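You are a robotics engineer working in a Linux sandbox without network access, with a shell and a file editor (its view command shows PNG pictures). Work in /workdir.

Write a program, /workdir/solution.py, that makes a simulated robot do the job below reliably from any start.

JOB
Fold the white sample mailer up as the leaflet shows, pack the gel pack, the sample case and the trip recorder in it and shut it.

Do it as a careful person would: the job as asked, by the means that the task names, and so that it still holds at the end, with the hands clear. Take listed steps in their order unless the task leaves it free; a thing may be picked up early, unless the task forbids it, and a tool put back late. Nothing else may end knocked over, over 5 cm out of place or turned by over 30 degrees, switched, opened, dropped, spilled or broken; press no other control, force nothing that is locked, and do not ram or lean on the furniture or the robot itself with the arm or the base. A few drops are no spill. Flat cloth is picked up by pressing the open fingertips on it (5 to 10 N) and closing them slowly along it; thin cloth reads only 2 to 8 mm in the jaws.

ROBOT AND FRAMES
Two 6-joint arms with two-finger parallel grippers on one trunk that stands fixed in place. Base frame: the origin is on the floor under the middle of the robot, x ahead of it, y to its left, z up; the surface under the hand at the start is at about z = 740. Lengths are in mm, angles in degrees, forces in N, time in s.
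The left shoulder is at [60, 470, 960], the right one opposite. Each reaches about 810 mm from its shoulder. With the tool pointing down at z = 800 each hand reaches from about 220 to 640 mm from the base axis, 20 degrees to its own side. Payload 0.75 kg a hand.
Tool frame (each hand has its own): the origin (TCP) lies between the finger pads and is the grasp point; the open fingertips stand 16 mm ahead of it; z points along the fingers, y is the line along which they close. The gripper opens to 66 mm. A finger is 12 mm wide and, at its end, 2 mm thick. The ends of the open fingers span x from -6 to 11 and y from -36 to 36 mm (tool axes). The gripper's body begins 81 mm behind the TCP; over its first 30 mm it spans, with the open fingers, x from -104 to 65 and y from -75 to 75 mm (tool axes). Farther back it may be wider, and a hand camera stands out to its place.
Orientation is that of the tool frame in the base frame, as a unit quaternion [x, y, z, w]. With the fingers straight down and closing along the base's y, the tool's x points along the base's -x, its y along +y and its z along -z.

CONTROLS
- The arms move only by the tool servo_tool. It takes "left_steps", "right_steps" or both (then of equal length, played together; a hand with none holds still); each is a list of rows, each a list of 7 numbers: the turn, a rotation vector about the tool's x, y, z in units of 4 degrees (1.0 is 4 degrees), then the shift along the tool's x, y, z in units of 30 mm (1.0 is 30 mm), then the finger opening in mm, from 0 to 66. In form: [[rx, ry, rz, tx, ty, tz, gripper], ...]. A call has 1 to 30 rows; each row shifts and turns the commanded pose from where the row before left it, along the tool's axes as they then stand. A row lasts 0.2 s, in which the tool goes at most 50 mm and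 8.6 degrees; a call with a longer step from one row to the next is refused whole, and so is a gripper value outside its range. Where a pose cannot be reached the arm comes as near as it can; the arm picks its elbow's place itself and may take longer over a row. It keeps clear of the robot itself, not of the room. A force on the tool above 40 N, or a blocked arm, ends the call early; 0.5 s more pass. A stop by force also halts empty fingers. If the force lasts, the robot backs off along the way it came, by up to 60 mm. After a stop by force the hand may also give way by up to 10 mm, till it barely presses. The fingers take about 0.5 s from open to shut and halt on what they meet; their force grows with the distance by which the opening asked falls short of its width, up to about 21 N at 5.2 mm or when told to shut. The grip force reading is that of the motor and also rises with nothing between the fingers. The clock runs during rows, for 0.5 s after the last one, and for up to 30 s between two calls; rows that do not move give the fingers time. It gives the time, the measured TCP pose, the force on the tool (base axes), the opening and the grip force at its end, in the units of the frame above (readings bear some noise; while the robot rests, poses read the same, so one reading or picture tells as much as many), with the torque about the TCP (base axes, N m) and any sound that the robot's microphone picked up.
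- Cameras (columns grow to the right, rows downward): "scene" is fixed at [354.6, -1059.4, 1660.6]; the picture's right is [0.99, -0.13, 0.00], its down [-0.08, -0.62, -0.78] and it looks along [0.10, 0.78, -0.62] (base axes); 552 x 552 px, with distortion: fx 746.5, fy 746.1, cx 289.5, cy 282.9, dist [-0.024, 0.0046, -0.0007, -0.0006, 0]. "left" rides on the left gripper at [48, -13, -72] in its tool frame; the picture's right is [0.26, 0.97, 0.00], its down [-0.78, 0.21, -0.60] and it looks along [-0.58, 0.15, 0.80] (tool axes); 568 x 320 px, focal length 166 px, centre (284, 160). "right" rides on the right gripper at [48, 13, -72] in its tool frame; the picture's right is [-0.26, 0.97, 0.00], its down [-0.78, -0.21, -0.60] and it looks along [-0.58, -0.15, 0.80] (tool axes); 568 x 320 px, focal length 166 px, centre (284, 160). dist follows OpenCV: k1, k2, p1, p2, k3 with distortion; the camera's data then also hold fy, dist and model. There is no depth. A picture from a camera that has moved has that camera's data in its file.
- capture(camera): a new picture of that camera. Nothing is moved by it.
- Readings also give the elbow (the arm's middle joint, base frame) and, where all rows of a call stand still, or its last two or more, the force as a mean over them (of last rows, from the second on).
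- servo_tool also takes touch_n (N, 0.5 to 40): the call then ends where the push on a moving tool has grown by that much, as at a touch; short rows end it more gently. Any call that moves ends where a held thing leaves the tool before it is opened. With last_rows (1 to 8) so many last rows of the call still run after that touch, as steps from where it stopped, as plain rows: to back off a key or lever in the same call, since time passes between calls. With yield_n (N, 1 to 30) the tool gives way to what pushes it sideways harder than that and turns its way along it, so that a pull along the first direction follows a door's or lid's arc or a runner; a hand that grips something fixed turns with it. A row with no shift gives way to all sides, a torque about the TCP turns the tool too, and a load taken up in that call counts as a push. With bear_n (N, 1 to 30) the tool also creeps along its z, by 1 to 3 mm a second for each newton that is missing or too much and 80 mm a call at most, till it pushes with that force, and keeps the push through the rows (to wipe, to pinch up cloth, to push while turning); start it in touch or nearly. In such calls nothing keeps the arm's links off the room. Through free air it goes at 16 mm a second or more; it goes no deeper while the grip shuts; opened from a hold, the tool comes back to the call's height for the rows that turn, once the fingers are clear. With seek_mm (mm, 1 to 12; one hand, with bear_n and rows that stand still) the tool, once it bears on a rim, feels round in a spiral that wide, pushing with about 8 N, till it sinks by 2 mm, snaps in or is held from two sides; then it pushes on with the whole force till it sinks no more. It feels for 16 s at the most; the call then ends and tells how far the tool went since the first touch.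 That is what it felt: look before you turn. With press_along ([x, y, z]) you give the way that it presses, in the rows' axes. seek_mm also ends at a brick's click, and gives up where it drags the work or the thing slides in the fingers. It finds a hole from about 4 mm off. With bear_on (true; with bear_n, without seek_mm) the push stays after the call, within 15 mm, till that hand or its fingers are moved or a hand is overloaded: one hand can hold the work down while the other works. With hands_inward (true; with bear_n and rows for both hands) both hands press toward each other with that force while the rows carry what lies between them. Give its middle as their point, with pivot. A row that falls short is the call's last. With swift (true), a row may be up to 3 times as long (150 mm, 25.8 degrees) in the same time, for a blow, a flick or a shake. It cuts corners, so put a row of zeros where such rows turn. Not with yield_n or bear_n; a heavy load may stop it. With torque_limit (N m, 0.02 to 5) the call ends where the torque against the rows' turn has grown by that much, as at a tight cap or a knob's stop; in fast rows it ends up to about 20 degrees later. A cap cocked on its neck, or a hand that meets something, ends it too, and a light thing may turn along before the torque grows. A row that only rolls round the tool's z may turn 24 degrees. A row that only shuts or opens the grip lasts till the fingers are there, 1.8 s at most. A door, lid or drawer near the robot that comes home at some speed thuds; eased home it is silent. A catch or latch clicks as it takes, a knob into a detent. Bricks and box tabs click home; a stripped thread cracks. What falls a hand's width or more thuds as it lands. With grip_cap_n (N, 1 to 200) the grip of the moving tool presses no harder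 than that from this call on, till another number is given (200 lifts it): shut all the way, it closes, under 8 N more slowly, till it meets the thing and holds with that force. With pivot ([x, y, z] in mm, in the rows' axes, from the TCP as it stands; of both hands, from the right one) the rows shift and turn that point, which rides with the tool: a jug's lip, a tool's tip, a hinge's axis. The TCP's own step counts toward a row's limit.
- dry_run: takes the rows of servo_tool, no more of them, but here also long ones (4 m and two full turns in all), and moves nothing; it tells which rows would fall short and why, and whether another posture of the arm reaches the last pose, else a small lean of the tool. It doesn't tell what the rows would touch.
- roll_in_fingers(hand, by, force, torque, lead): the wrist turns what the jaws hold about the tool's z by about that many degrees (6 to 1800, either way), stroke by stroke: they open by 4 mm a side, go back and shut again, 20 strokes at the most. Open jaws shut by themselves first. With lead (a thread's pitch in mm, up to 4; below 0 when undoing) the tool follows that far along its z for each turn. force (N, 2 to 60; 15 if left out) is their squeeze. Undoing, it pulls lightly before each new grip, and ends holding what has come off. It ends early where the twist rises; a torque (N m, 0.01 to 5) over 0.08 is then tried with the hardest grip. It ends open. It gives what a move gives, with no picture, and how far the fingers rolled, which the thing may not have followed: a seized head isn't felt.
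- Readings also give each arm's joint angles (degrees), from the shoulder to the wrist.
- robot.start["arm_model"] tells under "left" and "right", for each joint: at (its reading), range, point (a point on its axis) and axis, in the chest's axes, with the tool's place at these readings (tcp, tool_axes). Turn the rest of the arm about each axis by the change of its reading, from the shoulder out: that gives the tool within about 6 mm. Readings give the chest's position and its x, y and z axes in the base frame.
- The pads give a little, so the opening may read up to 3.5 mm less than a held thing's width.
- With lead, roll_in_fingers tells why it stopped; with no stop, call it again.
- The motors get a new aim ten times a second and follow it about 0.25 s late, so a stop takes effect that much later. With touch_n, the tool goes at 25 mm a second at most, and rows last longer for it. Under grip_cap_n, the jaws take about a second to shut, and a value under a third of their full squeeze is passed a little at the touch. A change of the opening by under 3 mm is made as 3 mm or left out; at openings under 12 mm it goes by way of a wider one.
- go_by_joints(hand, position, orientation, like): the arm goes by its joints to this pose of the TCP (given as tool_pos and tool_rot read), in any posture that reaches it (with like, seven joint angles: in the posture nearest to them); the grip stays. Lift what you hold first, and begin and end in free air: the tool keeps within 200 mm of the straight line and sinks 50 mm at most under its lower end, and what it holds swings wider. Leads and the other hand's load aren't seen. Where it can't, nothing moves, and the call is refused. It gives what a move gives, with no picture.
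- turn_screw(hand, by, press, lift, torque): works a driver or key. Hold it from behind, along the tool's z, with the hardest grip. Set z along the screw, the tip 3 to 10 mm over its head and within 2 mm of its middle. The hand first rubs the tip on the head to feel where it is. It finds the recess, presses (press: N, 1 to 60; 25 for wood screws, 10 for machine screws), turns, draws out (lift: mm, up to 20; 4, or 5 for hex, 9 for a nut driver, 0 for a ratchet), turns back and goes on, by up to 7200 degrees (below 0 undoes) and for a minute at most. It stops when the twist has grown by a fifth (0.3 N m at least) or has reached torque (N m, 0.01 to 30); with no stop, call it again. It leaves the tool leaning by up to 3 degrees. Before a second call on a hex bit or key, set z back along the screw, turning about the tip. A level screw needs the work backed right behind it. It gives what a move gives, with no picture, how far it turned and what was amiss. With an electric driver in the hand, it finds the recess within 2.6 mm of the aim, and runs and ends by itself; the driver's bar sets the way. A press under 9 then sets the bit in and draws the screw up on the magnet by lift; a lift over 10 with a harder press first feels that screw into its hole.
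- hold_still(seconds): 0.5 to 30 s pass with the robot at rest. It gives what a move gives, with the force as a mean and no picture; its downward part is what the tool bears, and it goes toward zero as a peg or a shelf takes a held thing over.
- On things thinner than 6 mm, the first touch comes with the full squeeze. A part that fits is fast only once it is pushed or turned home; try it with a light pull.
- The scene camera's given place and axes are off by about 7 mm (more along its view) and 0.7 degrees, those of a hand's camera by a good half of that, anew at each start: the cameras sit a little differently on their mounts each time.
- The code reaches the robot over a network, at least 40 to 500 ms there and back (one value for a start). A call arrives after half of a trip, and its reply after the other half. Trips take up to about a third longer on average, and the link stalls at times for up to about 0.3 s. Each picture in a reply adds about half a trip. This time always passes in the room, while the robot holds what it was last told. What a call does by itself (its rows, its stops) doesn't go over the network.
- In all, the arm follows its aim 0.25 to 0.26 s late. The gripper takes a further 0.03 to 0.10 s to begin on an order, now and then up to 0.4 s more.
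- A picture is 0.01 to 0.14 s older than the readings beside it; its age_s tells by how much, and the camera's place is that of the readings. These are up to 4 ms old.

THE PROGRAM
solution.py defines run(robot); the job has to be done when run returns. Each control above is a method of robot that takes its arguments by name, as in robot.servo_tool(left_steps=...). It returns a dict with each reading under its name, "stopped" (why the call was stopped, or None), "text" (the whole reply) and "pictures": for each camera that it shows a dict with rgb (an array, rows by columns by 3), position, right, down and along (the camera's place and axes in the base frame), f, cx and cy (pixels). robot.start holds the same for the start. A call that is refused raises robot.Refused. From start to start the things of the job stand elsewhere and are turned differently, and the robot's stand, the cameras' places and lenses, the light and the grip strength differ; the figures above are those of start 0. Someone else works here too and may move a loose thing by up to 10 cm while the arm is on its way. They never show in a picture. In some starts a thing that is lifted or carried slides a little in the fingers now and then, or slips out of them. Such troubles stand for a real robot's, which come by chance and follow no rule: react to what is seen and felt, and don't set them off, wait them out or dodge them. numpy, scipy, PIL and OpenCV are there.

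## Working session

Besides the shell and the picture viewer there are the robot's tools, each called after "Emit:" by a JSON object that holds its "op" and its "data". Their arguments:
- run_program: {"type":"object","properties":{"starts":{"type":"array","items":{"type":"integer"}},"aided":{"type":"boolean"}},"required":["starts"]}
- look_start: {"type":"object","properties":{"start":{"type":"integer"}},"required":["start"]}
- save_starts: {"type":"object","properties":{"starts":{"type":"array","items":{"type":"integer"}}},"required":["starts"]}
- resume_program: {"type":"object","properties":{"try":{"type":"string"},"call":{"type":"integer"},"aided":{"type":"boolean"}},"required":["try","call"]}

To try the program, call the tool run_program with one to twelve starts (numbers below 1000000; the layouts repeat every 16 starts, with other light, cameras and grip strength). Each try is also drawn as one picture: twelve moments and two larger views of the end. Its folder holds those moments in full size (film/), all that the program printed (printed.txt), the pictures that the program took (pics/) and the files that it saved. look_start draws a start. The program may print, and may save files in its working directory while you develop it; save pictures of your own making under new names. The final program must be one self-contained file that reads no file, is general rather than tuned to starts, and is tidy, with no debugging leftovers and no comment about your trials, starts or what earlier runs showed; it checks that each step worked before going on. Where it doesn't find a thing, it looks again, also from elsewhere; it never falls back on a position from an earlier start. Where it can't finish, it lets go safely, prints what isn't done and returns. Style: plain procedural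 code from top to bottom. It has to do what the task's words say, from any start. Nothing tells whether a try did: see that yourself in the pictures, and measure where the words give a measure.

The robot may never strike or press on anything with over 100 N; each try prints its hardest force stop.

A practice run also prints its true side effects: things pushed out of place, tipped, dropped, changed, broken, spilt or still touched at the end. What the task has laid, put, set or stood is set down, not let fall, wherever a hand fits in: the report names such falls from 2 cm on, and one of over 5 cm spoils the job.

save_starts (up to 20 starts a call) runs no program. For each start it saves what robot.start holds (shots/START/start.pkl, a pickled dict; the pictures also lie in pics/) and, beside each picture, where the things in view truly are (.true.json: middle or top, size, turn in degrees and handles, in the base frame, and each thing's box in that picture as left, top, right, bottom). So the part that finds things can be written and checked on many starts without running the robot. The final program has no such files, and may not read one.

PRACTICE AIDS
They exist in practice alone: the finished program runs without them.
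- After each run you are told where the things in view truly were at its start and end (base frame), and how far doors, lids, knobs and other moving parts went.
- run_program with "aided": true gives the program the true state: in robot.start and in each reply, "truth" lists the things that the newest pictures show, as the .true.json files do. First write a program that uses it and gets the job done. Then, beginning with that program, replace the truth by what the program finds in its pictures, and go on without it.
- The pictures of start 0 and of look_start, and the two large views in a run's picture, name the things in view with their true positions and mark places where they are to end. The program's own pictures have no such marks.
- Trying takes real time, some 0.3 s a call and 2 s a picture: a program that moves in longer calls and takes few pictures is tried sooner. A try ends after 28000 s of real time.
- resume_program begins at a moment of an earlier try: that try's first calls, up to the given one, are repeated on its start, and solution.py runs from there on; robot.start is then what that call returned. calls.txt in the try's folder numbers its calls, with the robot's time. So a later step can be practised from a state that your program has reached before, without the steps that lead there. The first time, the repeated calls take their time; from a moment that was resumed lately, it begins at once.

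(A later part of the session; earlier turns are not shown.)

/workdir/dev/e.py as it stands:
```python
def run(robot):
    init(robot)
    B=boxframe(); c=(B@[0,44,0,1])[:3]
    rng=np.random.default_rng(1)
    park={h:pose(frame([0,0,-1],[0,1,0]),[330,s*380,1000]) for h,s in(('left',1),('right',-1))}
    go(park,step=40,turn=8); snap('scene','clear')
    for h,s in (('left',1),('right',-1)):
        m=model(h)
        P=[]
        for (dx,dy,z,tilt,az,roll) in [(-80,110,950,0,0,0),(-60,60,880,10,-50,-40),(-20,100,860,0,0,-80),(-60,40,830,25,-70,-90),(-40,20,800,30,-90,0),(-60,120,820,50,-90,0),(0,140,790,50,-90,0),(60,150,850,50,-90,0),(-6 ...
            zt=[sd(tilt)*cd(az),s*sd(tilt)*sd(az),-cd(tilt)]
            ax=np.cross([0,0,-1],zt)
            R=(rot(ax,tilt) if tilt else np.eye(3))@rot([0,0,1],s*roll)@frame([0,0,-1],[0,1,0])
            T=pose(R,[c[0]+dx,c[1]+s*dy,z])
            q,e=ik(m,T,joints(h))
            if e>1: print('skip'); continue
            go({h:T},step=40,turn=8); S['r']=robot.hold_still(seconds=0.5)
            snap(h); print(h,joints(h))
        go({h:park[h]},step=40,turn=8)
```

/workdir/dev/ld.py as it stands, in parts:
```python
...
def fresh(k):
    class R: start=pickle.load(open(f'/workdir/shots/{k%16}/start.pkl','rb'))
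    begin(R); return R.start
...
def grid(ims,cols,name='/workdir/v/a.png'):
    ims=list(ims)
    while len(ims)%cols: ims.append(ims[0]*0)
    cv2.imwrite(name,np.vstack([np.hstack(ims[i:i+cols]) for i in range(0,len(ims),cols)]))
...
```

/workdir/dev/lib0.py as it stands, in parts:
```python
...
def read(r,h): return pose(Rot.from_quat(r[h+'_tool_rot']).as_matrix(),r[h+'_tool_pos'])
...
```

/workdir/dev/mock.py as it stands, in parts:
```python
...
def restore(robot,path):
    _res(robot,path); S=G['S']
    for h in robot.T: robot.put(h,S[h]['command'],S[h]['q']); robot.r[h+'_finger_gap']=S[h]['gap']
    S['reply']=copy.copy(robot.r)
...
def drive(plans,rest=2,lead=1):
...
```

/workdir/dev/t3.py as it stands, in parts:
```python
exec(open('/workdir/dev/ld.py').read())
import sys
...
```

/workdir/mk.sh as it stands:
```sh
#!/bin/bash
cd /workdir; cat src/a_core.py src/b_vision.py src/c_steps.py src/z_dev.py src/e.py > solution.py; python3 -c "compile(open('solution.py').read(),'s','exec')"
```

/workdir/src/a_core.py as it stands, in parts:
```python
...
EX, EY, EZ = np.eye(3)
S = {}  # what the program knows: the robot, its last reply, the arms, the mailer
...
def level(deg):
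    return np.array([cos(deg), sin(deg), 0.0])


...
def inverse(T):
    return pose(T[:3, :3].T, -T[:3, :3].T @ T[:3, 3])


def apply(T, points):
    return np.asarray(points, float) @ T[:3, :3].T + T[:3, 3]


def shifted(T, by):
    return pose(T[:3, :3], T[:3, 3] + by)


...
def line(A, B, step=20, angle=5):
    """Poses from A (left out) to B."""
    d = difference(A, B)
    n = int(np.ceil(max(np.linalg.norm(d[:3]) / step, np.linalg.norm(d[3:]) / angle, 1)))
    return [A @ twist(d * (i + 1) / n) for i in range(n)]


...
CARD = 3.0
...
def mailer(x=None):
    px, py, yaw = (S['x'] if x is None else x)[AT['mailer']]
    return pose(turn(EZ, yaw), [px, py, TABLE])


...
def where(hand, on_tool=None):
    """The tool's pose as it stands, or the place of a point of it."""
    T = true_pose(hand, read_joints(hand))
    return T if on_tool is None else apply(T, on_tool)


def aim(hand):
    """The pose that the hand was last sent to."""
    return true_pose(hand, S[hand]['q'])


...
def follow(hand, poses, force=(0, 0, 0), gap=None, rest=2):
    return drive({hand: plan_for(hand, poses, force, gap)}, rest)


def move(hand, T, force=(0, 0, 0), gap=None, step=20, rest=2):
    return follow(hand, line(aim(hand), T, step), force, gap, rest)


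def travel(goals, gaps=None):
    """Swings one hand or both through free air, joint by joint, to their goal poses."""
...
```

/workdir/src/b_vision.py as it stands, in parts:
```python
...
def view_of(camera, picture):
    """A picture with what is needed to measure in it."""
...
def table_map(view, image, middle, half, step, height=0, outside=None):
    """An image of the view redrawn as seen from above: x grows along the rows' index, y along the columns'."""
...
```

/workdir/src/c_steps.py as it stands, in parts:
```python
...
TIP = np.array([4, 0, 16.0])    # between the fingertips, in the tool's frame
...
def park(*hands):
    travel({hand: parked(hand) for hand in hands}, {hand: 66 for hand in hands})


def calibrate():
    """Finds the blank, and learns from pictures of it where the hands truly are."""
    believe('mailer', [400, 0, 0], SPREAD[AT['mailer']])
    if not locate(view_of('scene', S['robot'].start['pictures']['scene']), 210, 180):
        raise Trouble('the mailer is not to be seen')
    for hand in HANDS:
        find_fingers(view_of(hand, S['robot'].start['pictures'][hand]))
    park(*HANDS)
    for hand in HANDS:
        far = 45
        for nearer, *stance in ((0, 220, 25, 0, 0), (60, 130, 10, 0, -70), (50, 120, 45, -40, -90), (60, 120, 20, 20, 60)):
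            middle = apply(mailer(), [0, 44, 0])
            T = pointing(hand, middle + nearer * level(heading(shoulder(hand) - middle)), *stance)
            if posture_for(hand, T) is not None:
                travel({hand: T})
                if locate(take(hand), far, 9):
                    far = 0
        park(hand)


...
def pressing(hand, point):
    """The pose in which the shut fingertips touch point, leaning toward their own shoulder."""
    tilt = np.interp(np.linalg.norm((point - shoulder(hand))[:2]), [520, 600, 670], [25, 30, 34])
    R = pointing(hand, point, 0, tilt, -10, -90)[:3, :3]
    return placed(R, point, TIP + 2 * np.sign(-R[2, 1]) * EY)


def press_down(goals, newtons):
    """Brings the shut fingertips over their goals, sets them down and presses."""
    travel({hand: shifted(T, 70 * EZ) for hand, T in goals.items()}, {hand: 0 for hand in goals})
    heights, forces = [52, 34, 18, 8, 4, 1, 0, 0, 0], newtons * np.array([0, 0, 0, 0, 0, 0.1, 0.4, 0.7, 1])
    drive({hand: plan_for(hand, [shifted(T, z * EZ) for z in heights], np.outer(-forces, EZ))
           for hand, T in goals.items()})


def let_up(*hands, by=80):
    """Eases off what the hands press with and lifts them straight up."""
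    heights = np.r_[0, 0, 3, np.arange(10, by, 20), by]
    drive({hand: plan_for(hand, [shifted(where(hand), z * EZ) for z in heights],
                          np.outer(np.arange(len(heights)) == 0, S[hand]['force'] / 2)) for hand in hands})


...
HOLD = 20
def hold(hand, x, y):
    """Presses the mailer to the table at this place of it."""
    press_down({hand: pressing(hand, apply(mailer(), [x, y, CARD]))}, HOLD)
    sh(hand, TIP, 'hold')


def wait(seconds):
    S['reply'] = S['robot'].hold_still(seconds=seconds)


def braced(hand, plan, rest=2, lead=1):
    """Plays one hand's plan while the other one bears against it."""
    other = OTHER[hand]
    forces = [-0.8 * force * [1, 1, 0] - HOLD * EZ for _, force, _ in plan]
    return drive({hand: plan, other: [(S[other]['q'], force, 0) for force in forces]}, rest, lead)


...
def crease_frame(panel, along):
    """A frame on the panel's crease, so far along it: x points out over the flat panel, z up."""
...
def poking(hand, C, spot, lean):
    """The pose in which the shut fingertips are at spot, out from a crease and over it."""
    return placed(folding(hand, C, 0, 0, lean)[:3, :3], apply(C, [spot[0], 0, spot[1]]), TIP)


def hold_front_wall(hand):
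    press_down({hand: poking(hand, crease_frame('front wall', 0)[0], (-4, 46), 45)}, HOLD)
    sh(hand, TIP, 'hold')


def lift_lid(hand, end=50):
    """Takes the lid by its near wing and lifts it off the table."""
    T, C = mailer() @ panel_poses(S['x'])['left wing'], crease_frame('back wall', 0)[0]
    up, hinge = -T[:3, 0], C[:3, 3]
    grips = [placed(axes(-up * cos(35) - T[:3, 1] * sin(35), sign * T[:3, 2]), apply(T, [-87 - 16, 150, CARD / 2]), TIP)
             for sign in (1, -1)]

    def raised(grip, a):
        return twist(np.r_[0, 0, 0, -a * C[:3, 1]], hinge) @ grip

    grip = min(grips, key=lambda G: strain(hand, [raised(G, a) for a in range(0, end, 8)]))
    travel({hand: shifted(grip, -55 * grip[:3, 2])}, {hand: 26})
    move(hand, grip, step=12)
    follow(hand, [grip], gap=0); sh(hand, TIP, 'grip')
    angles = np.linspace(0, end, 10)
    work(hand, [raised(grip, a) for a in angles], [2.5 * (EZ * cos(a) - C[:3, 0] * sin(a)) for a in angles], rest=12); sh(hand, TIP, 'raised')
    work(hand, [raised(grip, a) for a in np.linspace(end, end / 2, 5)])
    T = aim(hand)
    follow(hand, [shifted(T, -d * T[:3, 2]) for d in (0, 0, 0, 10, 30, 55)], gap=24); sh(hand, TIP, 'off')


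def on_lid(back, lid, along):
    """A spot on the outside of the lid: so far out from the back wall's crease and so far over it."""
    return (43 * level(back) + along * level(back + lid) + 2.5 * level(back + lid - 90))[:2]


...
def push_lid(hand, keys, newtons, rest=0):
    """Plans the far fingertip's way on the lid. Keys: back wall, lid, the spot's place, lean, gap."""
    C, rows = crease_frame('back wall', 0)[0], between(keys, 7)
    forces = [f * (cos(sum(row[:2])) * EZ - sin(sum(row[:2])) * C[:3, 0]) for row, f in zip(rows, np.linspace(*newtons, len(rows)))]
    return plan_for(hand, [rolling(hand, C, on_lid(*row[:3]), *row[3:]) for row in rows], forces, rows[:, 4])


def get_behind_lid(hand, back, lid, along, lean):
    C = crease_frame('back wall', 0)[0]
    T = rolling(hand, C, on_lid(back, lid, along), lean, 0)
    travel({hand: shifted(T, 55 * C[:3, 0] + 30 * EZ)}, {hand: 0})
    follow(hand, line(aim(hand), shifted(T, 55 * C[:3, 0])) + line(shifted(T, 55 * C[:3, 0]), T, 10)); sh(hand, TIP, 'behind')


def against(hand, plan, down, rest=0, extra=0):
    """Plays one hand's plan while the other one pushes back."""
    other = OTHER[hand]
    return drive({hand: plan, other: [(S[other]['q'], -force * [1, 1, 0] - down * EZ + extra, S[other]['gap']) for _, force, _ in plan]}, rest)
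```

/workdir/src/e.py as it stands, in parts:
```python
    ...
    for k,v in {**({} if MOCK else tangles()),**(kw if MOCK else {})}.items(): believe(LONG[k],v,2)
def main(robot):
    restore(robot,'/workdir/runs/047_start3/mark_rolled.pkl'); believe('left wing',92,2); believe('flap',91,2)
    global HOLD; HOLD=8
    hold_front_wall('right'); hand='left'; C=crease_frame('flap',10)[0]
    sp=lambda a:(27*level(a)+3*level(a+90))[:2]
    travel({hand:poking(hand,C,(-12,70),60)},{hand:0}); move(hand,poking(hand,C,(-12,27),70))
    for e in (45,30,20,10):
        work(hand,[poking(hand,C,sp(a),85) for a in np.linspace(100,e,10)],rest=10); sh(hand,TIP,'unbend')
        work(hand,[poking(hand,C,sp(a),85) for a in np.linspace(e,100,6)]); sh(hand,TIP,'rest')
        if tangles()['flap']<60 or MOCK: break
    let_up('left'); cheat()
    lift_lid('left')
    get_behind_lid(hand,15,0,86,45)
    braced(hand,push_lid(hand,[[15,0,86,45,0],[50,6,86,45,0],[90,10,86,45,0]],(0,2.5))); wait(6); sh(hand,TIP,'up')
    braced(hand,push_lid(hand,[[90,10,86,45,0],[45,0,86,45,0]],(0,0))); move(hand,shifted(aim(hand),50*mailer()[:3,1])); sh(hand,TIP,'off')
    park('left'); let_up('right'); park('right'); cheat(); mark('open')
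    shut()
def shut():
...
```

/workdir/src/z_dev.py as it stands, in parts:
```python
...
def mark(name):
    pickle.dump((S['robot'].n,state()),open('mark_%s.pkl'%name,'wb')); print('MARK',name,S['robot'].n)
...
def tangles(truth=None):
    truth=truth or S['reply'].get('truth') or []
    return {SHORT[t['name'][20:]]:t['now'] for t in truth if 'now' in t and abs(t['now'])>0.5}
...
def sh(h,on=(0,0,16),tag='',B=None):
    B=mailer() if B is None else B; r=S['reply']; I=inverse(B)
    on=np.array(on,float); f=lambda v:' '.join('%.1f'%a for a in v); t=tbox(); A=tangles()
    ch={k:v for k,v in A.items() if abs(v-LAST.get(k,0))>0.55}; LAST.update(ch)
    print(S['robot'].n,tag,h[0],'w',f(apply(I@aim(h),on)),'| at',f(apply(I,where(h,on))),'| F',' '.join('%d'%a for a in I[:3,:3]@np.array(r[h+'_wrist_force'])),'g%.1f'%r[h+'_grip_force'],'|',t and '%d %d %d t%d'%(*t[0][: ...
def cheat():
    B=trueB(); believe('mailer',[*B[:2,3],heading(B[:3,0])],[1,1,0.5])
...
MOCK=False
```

```bash
cd /workdir; python3 - <<'E'
s=open('src/c_steps.py').read()
s=s.replace('''    forces = [-0.8 * force * [1, 1, 0] - HOLD * EZ for _, force, _ in plan]
    return drive({hand: plan, other: [(S[other]['q'], force, 0) for force in forces]}, rest, lead)''',
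'''    forces = [-0.8 * force * [1, 1, 0] - S['hold'] * EZ for _, force, _ in plan]
    return drive({hand: plan, other: [(S[other]['q'], force, S[other]['gap']) for force in forces]}, rest, lead)''')
s=s.replace('''    press_down({hand: pressing(hand, apply(mailer(), [x, y, CARD]))}, HOLD)
''','''    S['hold'] = HOLD
    press_down({hand: pressing(hand, apply(mailer(), [x, y, CARD]))}, HOLD)
''')
i=s.index('def hold_front_wall'); j=s.index('def lift_lid')
s=s[:i]+'''def pinch_front_wall(hand):
    T = poking(hand, crease_frame('front wall', 0)[0], (-3.5, 24), 90)
    S['hold'] = 4
    travel({hand: shifted(T, 60 * EZ)}, {hand: 34})
    follow(hand, line(aim(hand), T, 15))
    follow(hand, [T] * 3, gap=0); sh(hand, TIP, 'pinch %.1f' % S['reply'][hand + '_finger_gap'])


def let_go(hand, gap=30):
    follow(hand, [where(hand)] * 4, gap=gap)
    follow(hand, [shifted(aim(hand), -d * aim(hand)[:3, 2]) for d in (10, 30, 50, 70)])


'''+s[j:]
s=s.replace('''    return (43 * level(back) + along * level(back + lid) + 2.5 * level(back + lid - 90))[:2]''',
'''    return (43 * level(back) + along * level(back + lid) + off * level(back + lid - 90))[:2]''').replace("def on_lid(back, lid, along):","def on_lid(back, lid, along, off=2.5):")
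open('src/c_steps.py','w').write(s)
s=open('src/e.py').read()
s=s.replace("    global HOLD; HOLD=8\n    hold_front_wall('right'); hand","    pinch_front_wall('right'); hand")
s=s.replace("(45,30,20,10)","(30,20,10)")
s=s.replace("""    get_behind_lid(hand,15,0,86,45)
    braced(hand,push_lid(hand,[[15,0,86,45,0],[50,6,86,45,0],[90,10,86,45,0]],(0,2.5))); wait(6); sh(hand,TIP,'up')
    braced(hand,push_lid(hand,[[90,10,86,45,0],[45,0,86,45,0]],(0,0))); move(hand,shifted(aim(hand),50*mailer()[:3,1])); sh(hand,TIP,'off')
    park('left'); let_up('right'); park('right'); cheat(); mark('open')
""","""    get_behind_lid(hand,7,0,97,48)
    braced(hand,push_lid(hand,[[7,0,97,48,0],[50,6,90,45,0],[90,10,90,45,0]],(0,2.5))); wait(6); sh(hand,TIP,'up')
    braced(hand,push_lid(hand,[[90,10,90,45,0],[45,0,92,45,0]],(0,0))); move(hand,shifted(aim(hand),50*mailer()[:3,1])); sh(hand,TIP,'off')
    park('left'); let_go('right'); park('right'); cheat(); mark('open')
    if not MOCK and tangles()['back']<40: return
""")
open('src/e.py','w').write(s)
E
./mk.sh; python3 dev/mock.py 3 2>&1 | tail -30
```

```text
   !! call 231 braced hands 19 low 29 leaflet 507 platform 178
   !! call 233 braced hands 19 low 102 leaflet 486 platform 179
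MARK open 238
MARK straddle 248
MARK over 254
time 94 calls 40
```

Emit:
{"op": "resume_program", "data": {"try": "047_start3", "call": 214, "aided": true}}

```text
start 3: the program ran to its end; ended at 677 s after 41 calls; force stops 0; side effects: mailer back is still touched; mailer lid is still touched; picture: runs/052_start3/film.png
truly, at the start (base frame, mm): white sample mailer middle [391.0, -35.0, 741.0], turned -17.0 degrees; gel pack middle [458.0, 293.0, 751.0], turned -65.0 degrees; white sample mailer inside top [391.0, -33.0, 743.0], turned -17.0 degrees; sample case middle [498.0, -301.0, 752.0], turned 46.0 degrees; trip recorder middle [362.0, -284.0, 749.0], turned -139.0 degrees; white sample mailer left back ear middle [305.0, 72.0, 741.0], turned to 0.0 degrees (shut 90.0, open 0.0); white sample mailer inner wall middle [354.0, -157.0, 741.0], turned to 0.0 degrees (shut 90.0, open 0.0); white sample mailer left lid wing middle [337.0, 142.0, 741.0], turned to 0.0 degrees (shut 90.0, open 0.0); white sample mailer wall top middle [361.0, -134.0, 741.0], turned to -0.0 degrees (shut 90.0, open 0.0); white sample mailer back wall middle [413.0, 40.0, 741.0], turned to -0.0 degrees (shut 90.0, open 0.0); white sample mailer front wall middle [368.0, -110.0, 741.0], turned to -0.0 degrees (shut 90.0, open 0.0); white sample mailer lid middle [434.0, 110.0, 741.0], turned to -0.0 degrees (shut 90.0, open 0.0); white sample mailer left side middle [282.0, -2.0, 741.0], turned to 0.0 degrees (shut 90.0, open 0.0); white sample mailer right front ear middle [476.0, -144.0, 741.0], turned to -0.0 degrees (shut 90.0, open 0.0); white sample mailer lid flap middle [454.0, 176.0, 741.0], turned to 0.0 degrees (shut 90.0, open 0.0); white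 sample mailer left front ear middle [259.0, -79.0, 741.0], turned to -0.0 degrees (shut 90.0, open 0.0)
truly, at the end (base frame, mm): white sample mailer middle [371.0, -122.0, 755.0], turned -20.0 degrees; gel pack middle [458.0, 293.0, 751.0], turned -65.0 degrees; white sample mailer inside top [372.0, -121.0, 756.0], turned -20.0 degrees; trip recorder middle [362.0, -284.0, 749.0], turned -139.0 degrees; white sample mailer back wall middle [391.0, -65.0, 787.0], turned to 65.6 degrees (shut 90.0, open 0.0); white sample mailer right back ear middle [451.0, -99.0, 788.0], turned to 87.7 degrees (shut 90.0, open 0.0); white sample mailer lid middle [393.0, -56.0, 859.0], turned to 7.4 degrees (shut 90.0, open 0.0); white sample mailer right side middle [456.0, -157.0, 777.0], turned to 89.5 degrees (shut 90.0, open 0.0); white sample mailer left back ear middle [324.0, -53.0, 785.0], turned to 87.5 degrees (shut 90.0, open 0.0); white sample mailer right lid wing middle [469.0, -99.0, 865.0], turned to 91.5 degrees (shut 90.0, open 0.0); white sample mailer inner wall middle [353.0, -172.0, 766.0], turned to 89.3 degrees (shut 90.0, open 0.0); white sample mailer lid flap middle [389.0, -64.0, 921.0], turned to 57.1 degrees (shut 90.0, open 0.0); white sample mailer left side middle [283.0, -95.0, 774.0], turned to 89.2 degrees (shut 90.0, open 0.0); mailer leaflet middle [777.0, -69.0, 873.0], turned -89.0 degrees
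truly, parts that move: white sample mailer left back ear turns from 90 (shut) to 0 (open) degrees: 0 at the start, 0 to 116.9 on the way, 87.5 at the end; white sample mailer inner wall turns from 90 (shut) to 0 (open) degrees: 0 at the start, 0 to 89.3 on the way, 89.3 at the end; white sample mailer left lid wing turns from 90 (shut) to 0 (open) degrees: 0 at the start, 0 to 0 on the way, 0 at the end; white sample mailer wall top turns from 90 (shut) to 0 (open) degrees: -0 at the start, -0 to 92.9 on the way, 89.8 at the end; white sample mailer back wall turns from 90 (shut) to 0 (open) degrees: -0 at the start, -0 to 91.8 on the way, 65.6 at the end; white sample mailer front wall turns from 90 (shut) to 0 (open) degrees: -0 at the start, -0 to 90.6 on the way, 89.3 at the end; white sample mailer lid turns from 90 (shut) to 0 (open) degrees: -0 at the start, -0.2 to 14.3 on the way, 7.4 at the end; white sample mailer left side turns from 90 (shut) to 0 (open) degrees: 0 at the start, 0 to 89.7 on the way, 89.2 at the end
0 | 427 -54 1 t0 front=89.5 lid=4.3 back=12.4
230 behind l w -0.0 196.6 15.4 | at -0.0 196.2 15.0 | F 0 0 0 g19.7 | 427 -54 1 t0 flap=56.9 lid=2.7 back=10.1
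232 up l w 0.0 44.1 132.9 | at -3.8 40.8 130.8 | F -1 1 0 g19.7 | 426 -50 1 t1 lid=13.1 back=89.5 beR=89.5 beL=89.5
234 off l w -0.0 204.5 94.5 | at -0.1 203.4 92.7 | F 2 -1 -2 g19.7 | 425 -51 1 t0 lid=5.2 beR=86.1 back=46.6 beL=85.7
MARK open 238
241 brace r w -0.0 -59.1 35.5 | at -0.9 -59.4 34.1 | F 0 0 -1 g19.1 | 425 -51 1 t0 top=90.0
243 behind l w -0.0 127.4 67.4 | at -1.2 127.9 65.8 | F -2 0 0 g19.5 | 425 -51 1 t0 
244 lid l w -0.0 84.7 90.1 | at -3.0 82.7 87.4 | F 0 1 -6 g0.2 | 425 -47 2 t1 lid=6.9 back=75.0 beR=88.4 beL=88.3
245 lid l w -0.0 44.8 79.4 | at 8.5 52.9 75.2 | F -8 12 5 g0.0 | 430 -46 0 t24 back=90.6 front=90.6 beR=90.1 lid=5.5 beL=90.1
246 lid l w -0.0 34.1 52.9 | at 27.5 64.3 41.4 | F -8 19 5 g0.0 | 442 -62 -3 t7 back=91.3 beR=104.3 beL=104.1
247 clamp l w -0.0 58.3 36.0 | at 26.2 86.5 26.0 | F 3 16 2 g0.1 | 443 -62 -4 t7 lid=6.3 beR=116.6 beL=116.9
247 clamp r w -0.0 -59.1 35.5 | at 10.7 -73.0 33.8 | F 4 -15 0 g20.0 | 443 -62 -4 t7 
248 eased l w -0.0 58.3 36.0 | at 25.1 88.4 25.0 | F 0 11 1 g0.0 | 442 -62 -4 t6 beR=108.7 beL=108.5
MARK straddle 248
249 ready r w -0.0 -59.1 88.5 | at -1.5 -58.4 86.0 | F 7 2 -4 g20.3 | 402 -102 -11 t6 back=70.0 lid=7.2 beR=88.0 front=89.3 beL=87.9
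250 flap 64 60 r w -0.0 -56.4 78.9 | at -2.8 -54.7 77.0 | F -6 -4 3 g19.7 | 401 -105 -13 t8 back=68.2
250     l w -0.0 58.3 36.0 | at -3.0 60.3 28.5 | F -2 0 -3 g0.1 | 401 -105 -13 t8 
251 flap 64 78 r w -0.0 -52.1 73.1 | at -11.1 -40.6 72.4 | F -6 -3 3 g19.9 | 386 -115 -17 t9 back=67.2 lid=7.8
251     l w -0.0 58.3 36.0 | at -13.5 49.7 30.8 | F 0 1 -4 g0.1 | 386 -115 -17 t9 
252 flap 65 92 r w -0.0 -48.0 67.8 | at -19.2 -25.8 69.6 | F -7 -4 4 g19.7 | 371 -123 -21 t10 back=65.7
252     l w -0.0 58.3 36.0 | at -23.9 39.1 33.6 | F 3 -3 -4 g0.1 | 371 -123 -21 t10 
253 flap 69 98 r w -0.0 -47.2 59.6 | at -20.9 -23.6 60.9 | F -8 -6 5 g19.6 | 369 -124 -22 t10 
253     l w -0.0 58.3 36.0 | at -25.3 38.0 33.8 | F 2 0 -2 g0.0 | 369 -124 -22 t10 
254 flap 70 105 r w -0.0 -44.7 57.0 | at -21.8 -23.4 56.6 | F -6 -7 5 g19.4 | 370 -124 -21 t11 
254     l w -0.0 58.3 36.0 | at -25.1 38.3 33.9 | F 0 1 -2 g0.2 | 370 -124 -21 t11 
MARK over 254
255 flap 76 103 r w -0.0 -46.2 46.5 | at -22.0 -24.2 46.4 | F -1 -2 5 g19.5 | 371 -122 -20 t12 
255     l w -0.0 58.3 36.0 | at -24.4 38.7 33.9 | F 2 0 -1 g0.0 | 371 -122 -20 t12
```

```bash
cd /workdir; ls runs/052_start3/film; tail -18 runs/052_start3/calls.txt; head -12 runs/052_start3/printed.txt; python3 - <<'E'
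from PIL import Image
import glob
fs=sorted(glob.glob('runs/052_start3/film/*.png'))
print(Image.open(fs[0]).size)
E
```

```text
00_567s.png
01_567s.png
02_598s.png
03_598s.png
04_598s.png
05_630s.png
06_630s.png
07_663s.png
08_663s.png
09_663s.png
10_677s.png
11_677s.png
238 641.2 s servo_tool
239 644.6 s servo_tool
240 646.0 s servo_tool
241 647.5 s servo_tool
242 651.5 s servo_tool
243 654.1 s servo_tool
244 657.0 s servo_tool
245 660.3 s servo_tool
246 662.9 s servo_tool
247 664.4 s servo_tool
248 666.0 s servo_tool
249 668.0 s servo_tool
250 670.0 s servo_tool
251 671.5 s servo_tool
252 672.9 s servo_tool
253 674.2 s servo_tool
254 675.4 s servo_tool
255 676.6 s servo_tool
217 pinch 8.6 r w -0.0 -53.1 25.5 | at -0.8 -55.1 24.0 | F 0 -1 0 g24.6 | 425 -53 1 t0 top=92.6 front=89.4 inner=88.0 sR=89.7 sL=89.7 beR=83.6 beL=80.5 wR=91.6 flap=91.0
   miss left [ 0.9  3.4  3.7 -0.5  0.7 -0.2]
220 unbend l w 10.0 224.6 17.6 | at 4.8 222.8 13.5 | F -3 2 -1 g17.5 | 425 -53 1 t0 flap=22.8
221 rest l w 10.0 195.1 27.6 | at 8.5 196.2 24.2 | F -4 3 0 g17.2 | 425 -52 1 t0 flap=52.2
225 grip l w -86.4 150.0 17.5 | at -85.9 150.4 16.2 | F -1 1 0 g25.2 | 426 -53 1 t0 
226 raised l w -86.4 104.4 83.3 | at -84.4 106.3 82.2 | F 0 1 0 g24.9 | 430 -55 2 t2 top=91.8 inner=88.9 front=90.6 beL=84.2 lid=12.1 back=36.0 beR=84.7
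228 off l w -84.9 144.1 109.6 | at -84.5 145.0 107.4 | F 1 -1 0 g0.0 | 427 -54 1 t0 front=89.5 lid=4.3 back=12.4
230 behind l w -0.0 196.6 15.4 | at -0.0 196.2 15.0 | F 0 0 0 g19.7 | 427 -54 1 t0 flap=56.9 lid=2.7 back=10.1
232 up l w 0.0 44.1 132.9 | at -3.8 40.8 130.8 | F -1 1 0 g19.7 | 426 -50 1 t1 lid=13.1 back=89.5 beR=89.5 beL=89.5
234 off l w -0.0 204.5 94.5 | at -0.1 203.4 92.7 | F 2 -1 -2 g19.7 | 425 -51 1 t0 lid=5.2 beR=86.1 back=46.6 beL=85.7
MARK open 238
241 brace r w -0.0 -59.1 35.5 | at -0.9 -59.4 34.1 | F 0 0 -1 g19.1 | 425 -51 1 t0 top=90.0
(640, 400)
```

View /workdir/runs/052_start3/film.png

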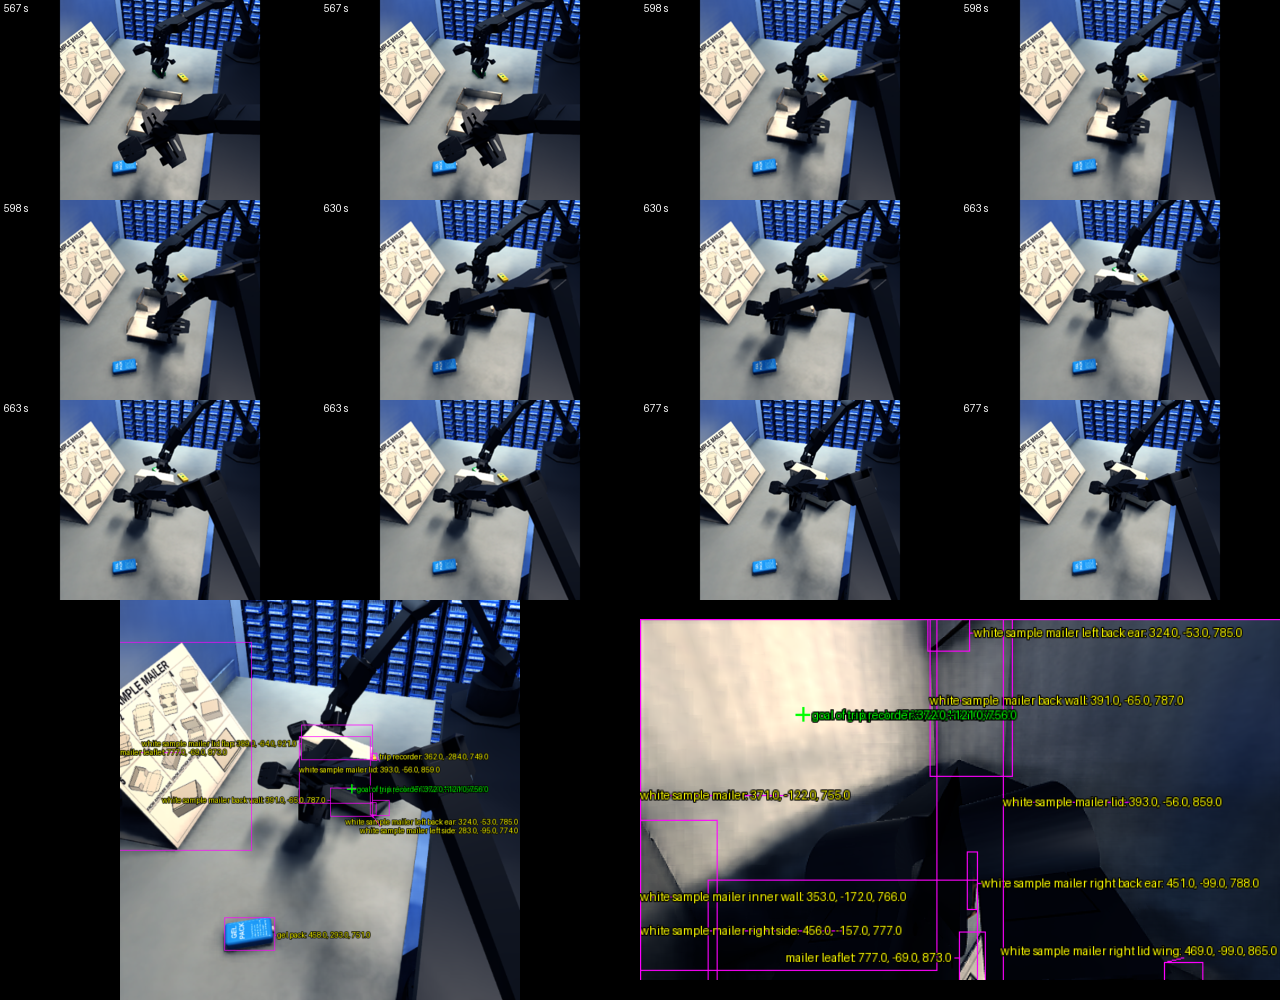

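```bash
cd /workdir; cp src/e.py dev/e052.py; python3 - <<'E'
s=open('src/e.py').read()
i=s.index('def main')
s=s[:i]+'''def main(robot):
    restore(robot,'/workdir/runs/052_start3/mark_open.pkl')
    hand,other='left','right'; Cf=crease_frame('front wall',0)[0]; Y=mailer()[:3,1]
    travel({other:poking(other,Cf,(25,70),40)},{other:0}); move(other,poking(other,Cf,(12,34),40)); move(other,poking(other,Cf,(2.5,34),40),step=4); sh(other,TIP,'brace')
    get_behind_lid(hand,45,0,80,45)
    K=[[45,0,80,45,0],[70,8,80,45,0],[85,12,80,45,0],[90,20,80,45,0],[90,30,80,45,0],[90,40,80,45,0],[90,50,80,45,0],[90,62,80,45,0]]
    for a,b in zip(K,K[1:]):
        against(hand,push_lid(hand,[a,b],(2,2)),0); sh(hand,TIP,'lid%d,%d'%tuple(b[:2]))
        if not MOCK:
            T={t['name'][20:]:t for t in S['reply']['truth']}
            if 'lid' in T: print('      s=%.1f'%np.linalg.norm((where(hand,TIP)-T['lid']['pivot'])[1:]), 'pivot',T['lid']['pivot'],'right at',apply(inverse(mailer()),where(other,TIP)))
'''
open('src/e.py','w').write(s)
E
./mk.sh; python3 dev/mock.py 3 2>&1 | tail -30
```

```text
time 19 calls 12
```

Emit:
{"op": "resume_program", "data": {"try": "052_start3", "call": 238, "aided": true}}

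```text
start 3: the program ran to its end; ended at 661 s after 12 calls; force stops 0; side effects: mailer front is still touched; mailer back is still touched; mailer does not stay where it was left; picture: runs/053_start3/film.png
truly, at the start (base frame, mm): white sample mailer middle [391.0, -35.0, 741.0], turned -17.0 degrees; gel pack middle [458.0, 293.0, 751.0], turned -65.0 degrees; white sample mailer inside top [391.0, -33.0, 743.0], turned -17.0 degrees; sample case middle [498.0, -301.0, 752.0], turned 46.0 degrees; trip recorder middle [362.0, -284.0, 749.0], turned -139.0 degrees; white sample mailer left back ear middle [305.0, 72.0, 741.0], turned to 0.0 degrees (shut 90.0, open 0.0); white sample mailer inner wall middle [354.0, -157.0, 741.0], turned to 0.0 degrees (shut 90.0, open 0.0); white sample mailer left lid wing middle [337.0, 142.0, 741.0], turned to 0.0 degrees (shut 90.0, open 0.0); white sample mailer wall top middle [361.0, -134.0, 741.0], turned to -0.0 degrees (shut 90.0, open 0.0); white sample mailer back wall middle [413.0, 40.0, 741.0], turned to -0.0 degrees (shut 90.0, open 0.0); white sample mailer front wall middle [368.0, -110.0, 741.0], turned to -0.0 degrees (shut 90.0, open 0.0); white sample mailer lid middle [434.0, 110.0, 741.0], turned to -0.0 degrees (shut 90.0, open 0.0); white sample mailer left side middle [282.0, -2.0, 741.0], turned to 0.0 degrees (shut 90.0, open 0.0); white sample mailer right front ear middle [476.0, -144.0, 741.0], turned to -0.0 degrees (shut 90.0, open 0.0); white sample mailer lid flap middle [454.0, 176.0, 741.0], turned to 0.0 degrees (shut 90.0, open 0.0); white sample mailer left front ear middle [259.0, -79.0, 741.0], turned to -0.0 degrees (shut 90.0, open 0.0)
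truly, at the end (base frame, mm): white sample mailer middle [455.0, -67.0, 775.0], turned -4.0 degrees; gel pack middle [458.0, 293.0, 751.0], turned -65.0 degrees; white sample mailer inside top [456.0, -66.0, 777.0], turned -4.0 degrees; trip recorder middle [362.0, -284.0, 749.0], turned -139.0 degrees; white sample mailer wall top middle [451.0, -135.0, 778.0], turned to 89.8 degrees (shut 90.0, open 0.0); white sample mailer back wall middle [458.0, -35.0, 825.0], turned to 91.7 degrees (shut 90.0, open 0.0); white sample mailer front wall middle [452.0, -125.0, 759.0], turned to 90.6 degrees (shut 90.0, open 0.0); white sample mailer lid middle [454.0, -84.0, 879.0], turned to 5.8 degrees (shut 90.0, open 0.0); white sample mailer right back ear middle [526.0, -50.0, 817.0], turned to 115.2 degrees (shut 90.0, open 0.0); white sample mailer left back ear middle [387.0, -41.0, 818.0], turned to 115.1 degrees (shut 90.0, open 0.0); white sample mailer right lid wing middle [540.0, -102.0, 870.0], turned to 91.5 degrees (shut 90.0, open 0.0); white sample mailer left lid wing middle [367.0, -91.0, 870.0], turned to 92.1 degrees (shut 90.0, open 0.0); white sample mailer right side middle [546.0, -86.0, 792.0], turned to 89.4 degrees (shut 90.0, open 0.0); white sample mailer lid flap middle [451.0, -136.0, 913.0], turned to 57.1 degrees (shut 90.0, open 0.0); mailer leaflet middle [777.0, -69.0, 873.0], turned -89.0 degrees
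truly, parts that move: white sample mailer left back ear turns from 90 (shut) to 0 (open) degrees: 0 at the start, 0 to 115.1 on the way, 115.1 at the end; white sample mailer inner wall turns from 90 (shut) to 0 (open) degrees: 0 at the start, 0 to 89.2 on the way, 89.2 at the end; white sample mailer left lid wing turns from 90 (shut) to 0 (open) degrees: 0 at the start, 0 to 92.1 on the way, 92.1 at the end; white sample mailer wall top turns from 90 (shut) to 0 (open) degrees: -0 at the start, -0 to 92.9 on the way, 89.8 at the end; white sample mailer back wall turns from 90 (shut) to 0 (open) degrees: -0 at the start, -0 to 91.7 on the way, 91.7 at the end; white sample mailer front wall turns from 90 (shut) to 0 (open) degrees: -0 at the start, -0 to 90.6 on the way, 90.6 at the end; white sample mailer lid turns from 90 (shut) to 0 (open) degrees: -0 at the start, -0.2 to 14.3 on the way, 5.8 at the end; white sample mailer left side turns from 90 (shut) to 0 (open) degrees: 0 at the start, 0 to 89.7 on the way, 89.2 at the end
241 brace r w -0.0 -59.1 35.5 | at 0.0 -59.4 34.5 | F 2 0 0 g19.6 | 425 -51 1 t0 top=90.0 front=89.3 inner=89.1 sR=89.6 sL=89.3 beR=86.1 back=46.4 beL=85.7 lid=5.1 wR=91.6 flap=57.1
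243 behind l w -0.0 146.0 86.0 | at -0.3 146.7 83.7 | F -3 2 0 g19.4 | 425 -51 1 t0 
244 lid70,8 l w -0.0 91.1 118.9 | at -2.8 89.1 117.4 | F -7 6 2 g19.5 | 425 -46 2 t3 lid=7.0 back=70.0 beR=88.1 beL=87.9
      s=71.0 pivot [423.0, 23.0, 788.0] right at [ -2.8 -56.   35.2]
245 lid85,12 l w 0.0 53.8 123.3 | at -4.6 51.5 120.0 | F -7 7 2 g19.8 | 426 -35 1 t32 
      s=12.3 pivot [425.0, 3.0, 848.0] right at [ -2.4 -55.7  35.5]
246 lid90,20 l w 0.0 32.3 119.8 | at -0.5 33.7 116.4 | F -7 9 2 g19.8 | 427 -37 1 t40 back=85.3 lid=5.8 beR=89.2 beL=89.2
      s=1.7 pivot [426.0, -19.0, 856.0] right at [ -1.  -57.5  35.8]
247 lid90,30 l w 0.0 19.5 114.3 | at 7.7 24.5 111.3 | F -9 12 4 g19.7 | 434 -44 0 t39 back=90.6 front=90.6 beR=90.4 beL=90.4
      s=1.7 pivot [434.0, -28.0, 851.0] right at [  3.8 -63.7  34.9]
248 lid90,40 l w 0.0 7.8 106.7 | at 13.6 18.9 105.7 | F -7 15 7 g19.9 | 441 -53 -1 t37 
      s=1.3 pivot [440.0, -33.0, 845.0] right at [  9.6 -72.2  33. ]
249 lid90,50 l w -0.0 -2.4 97.1 | at 21.6 12.6 101.9 | F -9 17 13 g19.5 | 447 -60 -2 t36 beR=96.9 beL=96.8
      s=2.0 pivot [448.0, -40.0, 842.0] right at [ 14.5 -79.4  30.9]
250 lid90,62 l w -0.0 -12.2 83.6 | at 30.3 4.0 102.1 | F -9 23 21 g20.2 | 455 -67 -4 t37 back=91.7 beR=115.1 beL=115.0
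      s=1.6 pivot [457.0, -48.0, 842.0] right at [ 20.8 -86.6  30.2]
```

```bash
cd /workdir
cat dev/ld.py; python3 - <<'E'
import json,numpy as np
for k in range(16):
    t=json.load(open(f'shots/{k}/pics/000_scene.true.json')); t=t['things'] if isinstance(t,dict) else t
    d={a['name']:a for a in t}; o=[]
    for n,s in (('white sample mailer',0),('gel pack',1),('sample case',-1),('trip recorder',-1),('mailer leaflet',0)):
        if n in d:
            c=d[n]['centre']; o.append('%4d %4d %4d'%(c[0],c[1],d[n]['yaw'])+(' r%d'%np.hypot(c[0]-60,c[1]-470*s) if s else ''))
        else: o.append('      --      ')
    print('%2d'%k,' | '.join(o))
print(d['gel pack'],d['trip recorder'],d['sample case'])
E
```

```text
for f in ('a_core','b_vision','z_dev'): exec(compile(open(f'/workdir/src/{f}.py').read(),f,'exec'))
def fresh(k):
    class R: start=pickle.load(open(f'/workdir/shots/{k%16}/start.pkl','rb'))
    begin(R); return R.start
def rundir(n,k=None): return sorted(glob.glob('/workdir/runs/%03d_start%s'%(n,'*' if k is None else k)))[0]
def grid(ims,cols,name='/workdir/v/a.png'):
    ims=list(ims)
    while len(ims)%cols: ims.append(ims[0]*0)
    cv2.imwrite(name,np.vstack([np.hstack(ims[i:i+cols]) for i in range(0,len(ims),cols)]))
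def overlay(v,sc=1,x=None,crop=None):
    x=S['x'] if x is None else x
    im=(255*(v['rgb'][:,:,::-1]/255.)**0.8).astype(np.uint8)
    im=cv2.resize(im,None,fx=sc,fy=sc,interpolation=cv2.INTER_CUBIC)
    mis,shown,good,px=match_edges(v,x,2); r=np.full(len(px),9.); 
    if good.any(): r[good]=abs(mis(x))
    for u,s,e in zip(px,shown,r):
        if s: cv2.circle(im,tuple(int(a) for a in ((u+.5)*sc-.5)*4),int(2+2*sc),(0,200,0) if e<.8 else (0,0,255),-1,cv2.LINE_AA,2)
    return im
exec(compile(open('/workdir/src/c_steps.py').read(),'c_steps','exec'))
def ideal(x=380,y=0,yaw=-90):
    fresh(0); believe('mailer',[x,y,yaw],[1,1,1])
def anyq(h,T):
    wrist=T[:3,3]-200*T[:3,2]-shoulder(h)
    out=[]
    for q5 in (0,70,-70):
      for roll in (0,120,-120):
        q,m=backward(h,T,np.array([-SIDE[h]*heading(wrist),20,80,q5,70,roll]))
        q[3:]=wrap(q[3:])
        if m<.5 and q[4]>0 and q[2]>0: return q.round()
 0  473 -107    6 |  532  362   54 r484 |  680 -339  163 r633 |  451 -367  -35 r404 |       --      
 1  312  -12  -83 |  385  304  100 r364 |  434 -217   81 r451 |  324 -229 -121 r357 |       --      
 2  400   -4  147 |  484  297 -129 r457 |  455 -279  175 r438 |  326 -295  158 r318 |       --      
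 3  391  -35  -17 |  458  293  -65 r435 |  498 -301   46 r469 |  362 -284 -139 r354 |       --      
 4  412   45 -176 |  509  309 -161 r476 |  687 -293  123 r651 |  435 -330  149 r400 |       --      
 5  461  -30   -9 |  395  380 -162 r346 |  540 -251  103 r527 |  274 -225  -16 r325 |       --      
 6  419   45 -156 |  404  300  131 r383 |  384 -262 -138 r385 |  487 -329 -108 r449 |       --      
 7  462  -33   80 |  458  300  -63 r432 |  432 -278 -121 r418 |  518 -373  -42 r468 |       --      
 8  425   -4 -177 |  634  300 -144 r598 |  555 -348   13 r509 |  647 -151 -116 r668 |       --      
 9  446  132  178 |  332  322   46 r309 |  635 -225 -142 r625 |  462 -342    3 r421 |       --      
10  291   32  -57 |  429  337 -124 r392 |  580 -257  -26 r561 |       --       |       --      
11  428   15  -10 |  493  303   84 r464 |  618 -248  -77 r600 |  455 -215  -50 r470 |       --      
12  429   19  108 |  340  306   76 r324 |  416 -293 -110 r397 |  593 -223   85 r587 |       --      
13  453   56 -169 |  295  309  -47 r284 |  570 -323  -99 r530 |  516 -217  116 r521 |       --      
14  475  -53  122 |  673  328  135 r629 |  417 -357  -85 r374 |  660 -179  -41 r666 |       --      
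15  441  -53   22 |  472  283 -106 r452 |  694 -389 -169 r639 |  267 -271   52 r287 |       --      
{'name': 'gel pack', 'centre': [472.0, 283.0, 751.0], 'size': [44.0, 83.0, 22.0], 'yaw': -106.0, 'tilt': 0, 'foot_top_z': [740.0, 762.0], 'box': [211, 216, 249, 233]} {'name': 'trip recorder', 'centre': [267.0, -271.0, 749.0], 'size': [32.0, 68.0, 18.0], 'yaw': 52.0, 'tilt': 0, 'foot_top_z': [740.0, 758.0], 'box': [158, 410, 213, 445]} {'name': 'sample case', 'centre': [694.0, -389.0, 752.0], 'size': [44.0, 78.0, 24.0], 'yaw': -169.0, 'tilt': 0, 'foot_top_z': [740.0, 764.0], 'box': [472, 385, 536, 441]}
```

```bash
cd /workdir; cat > dev/t1.py <<'E'
exec(open('/workdir/dev/ld.py').read())
ims=[]
for k in range(16):
    st=fresh(k); v=view_of('scene',st['pictures']['scene'])
    im,g=table_map(v,v['rgb'],(450,0),700,3.5,outside=0)
    im=np.ascontiguousarray(im[::-1,::-1,::-1])[70:330]
    P=lambda x,y:(int(200-y/3.5),int(200-(x-450)/3.5)-70)
    for y in (-470,470): cv2.circle(im,P(400,y),12,(0,0,255),1)
    cv2.putText(im,str(k),(5,15),0,.5,(255,255,255))
    ims.append(im)
grid(ims,4)
E
python3 dev/t1.py
```

```text
(no output)
```

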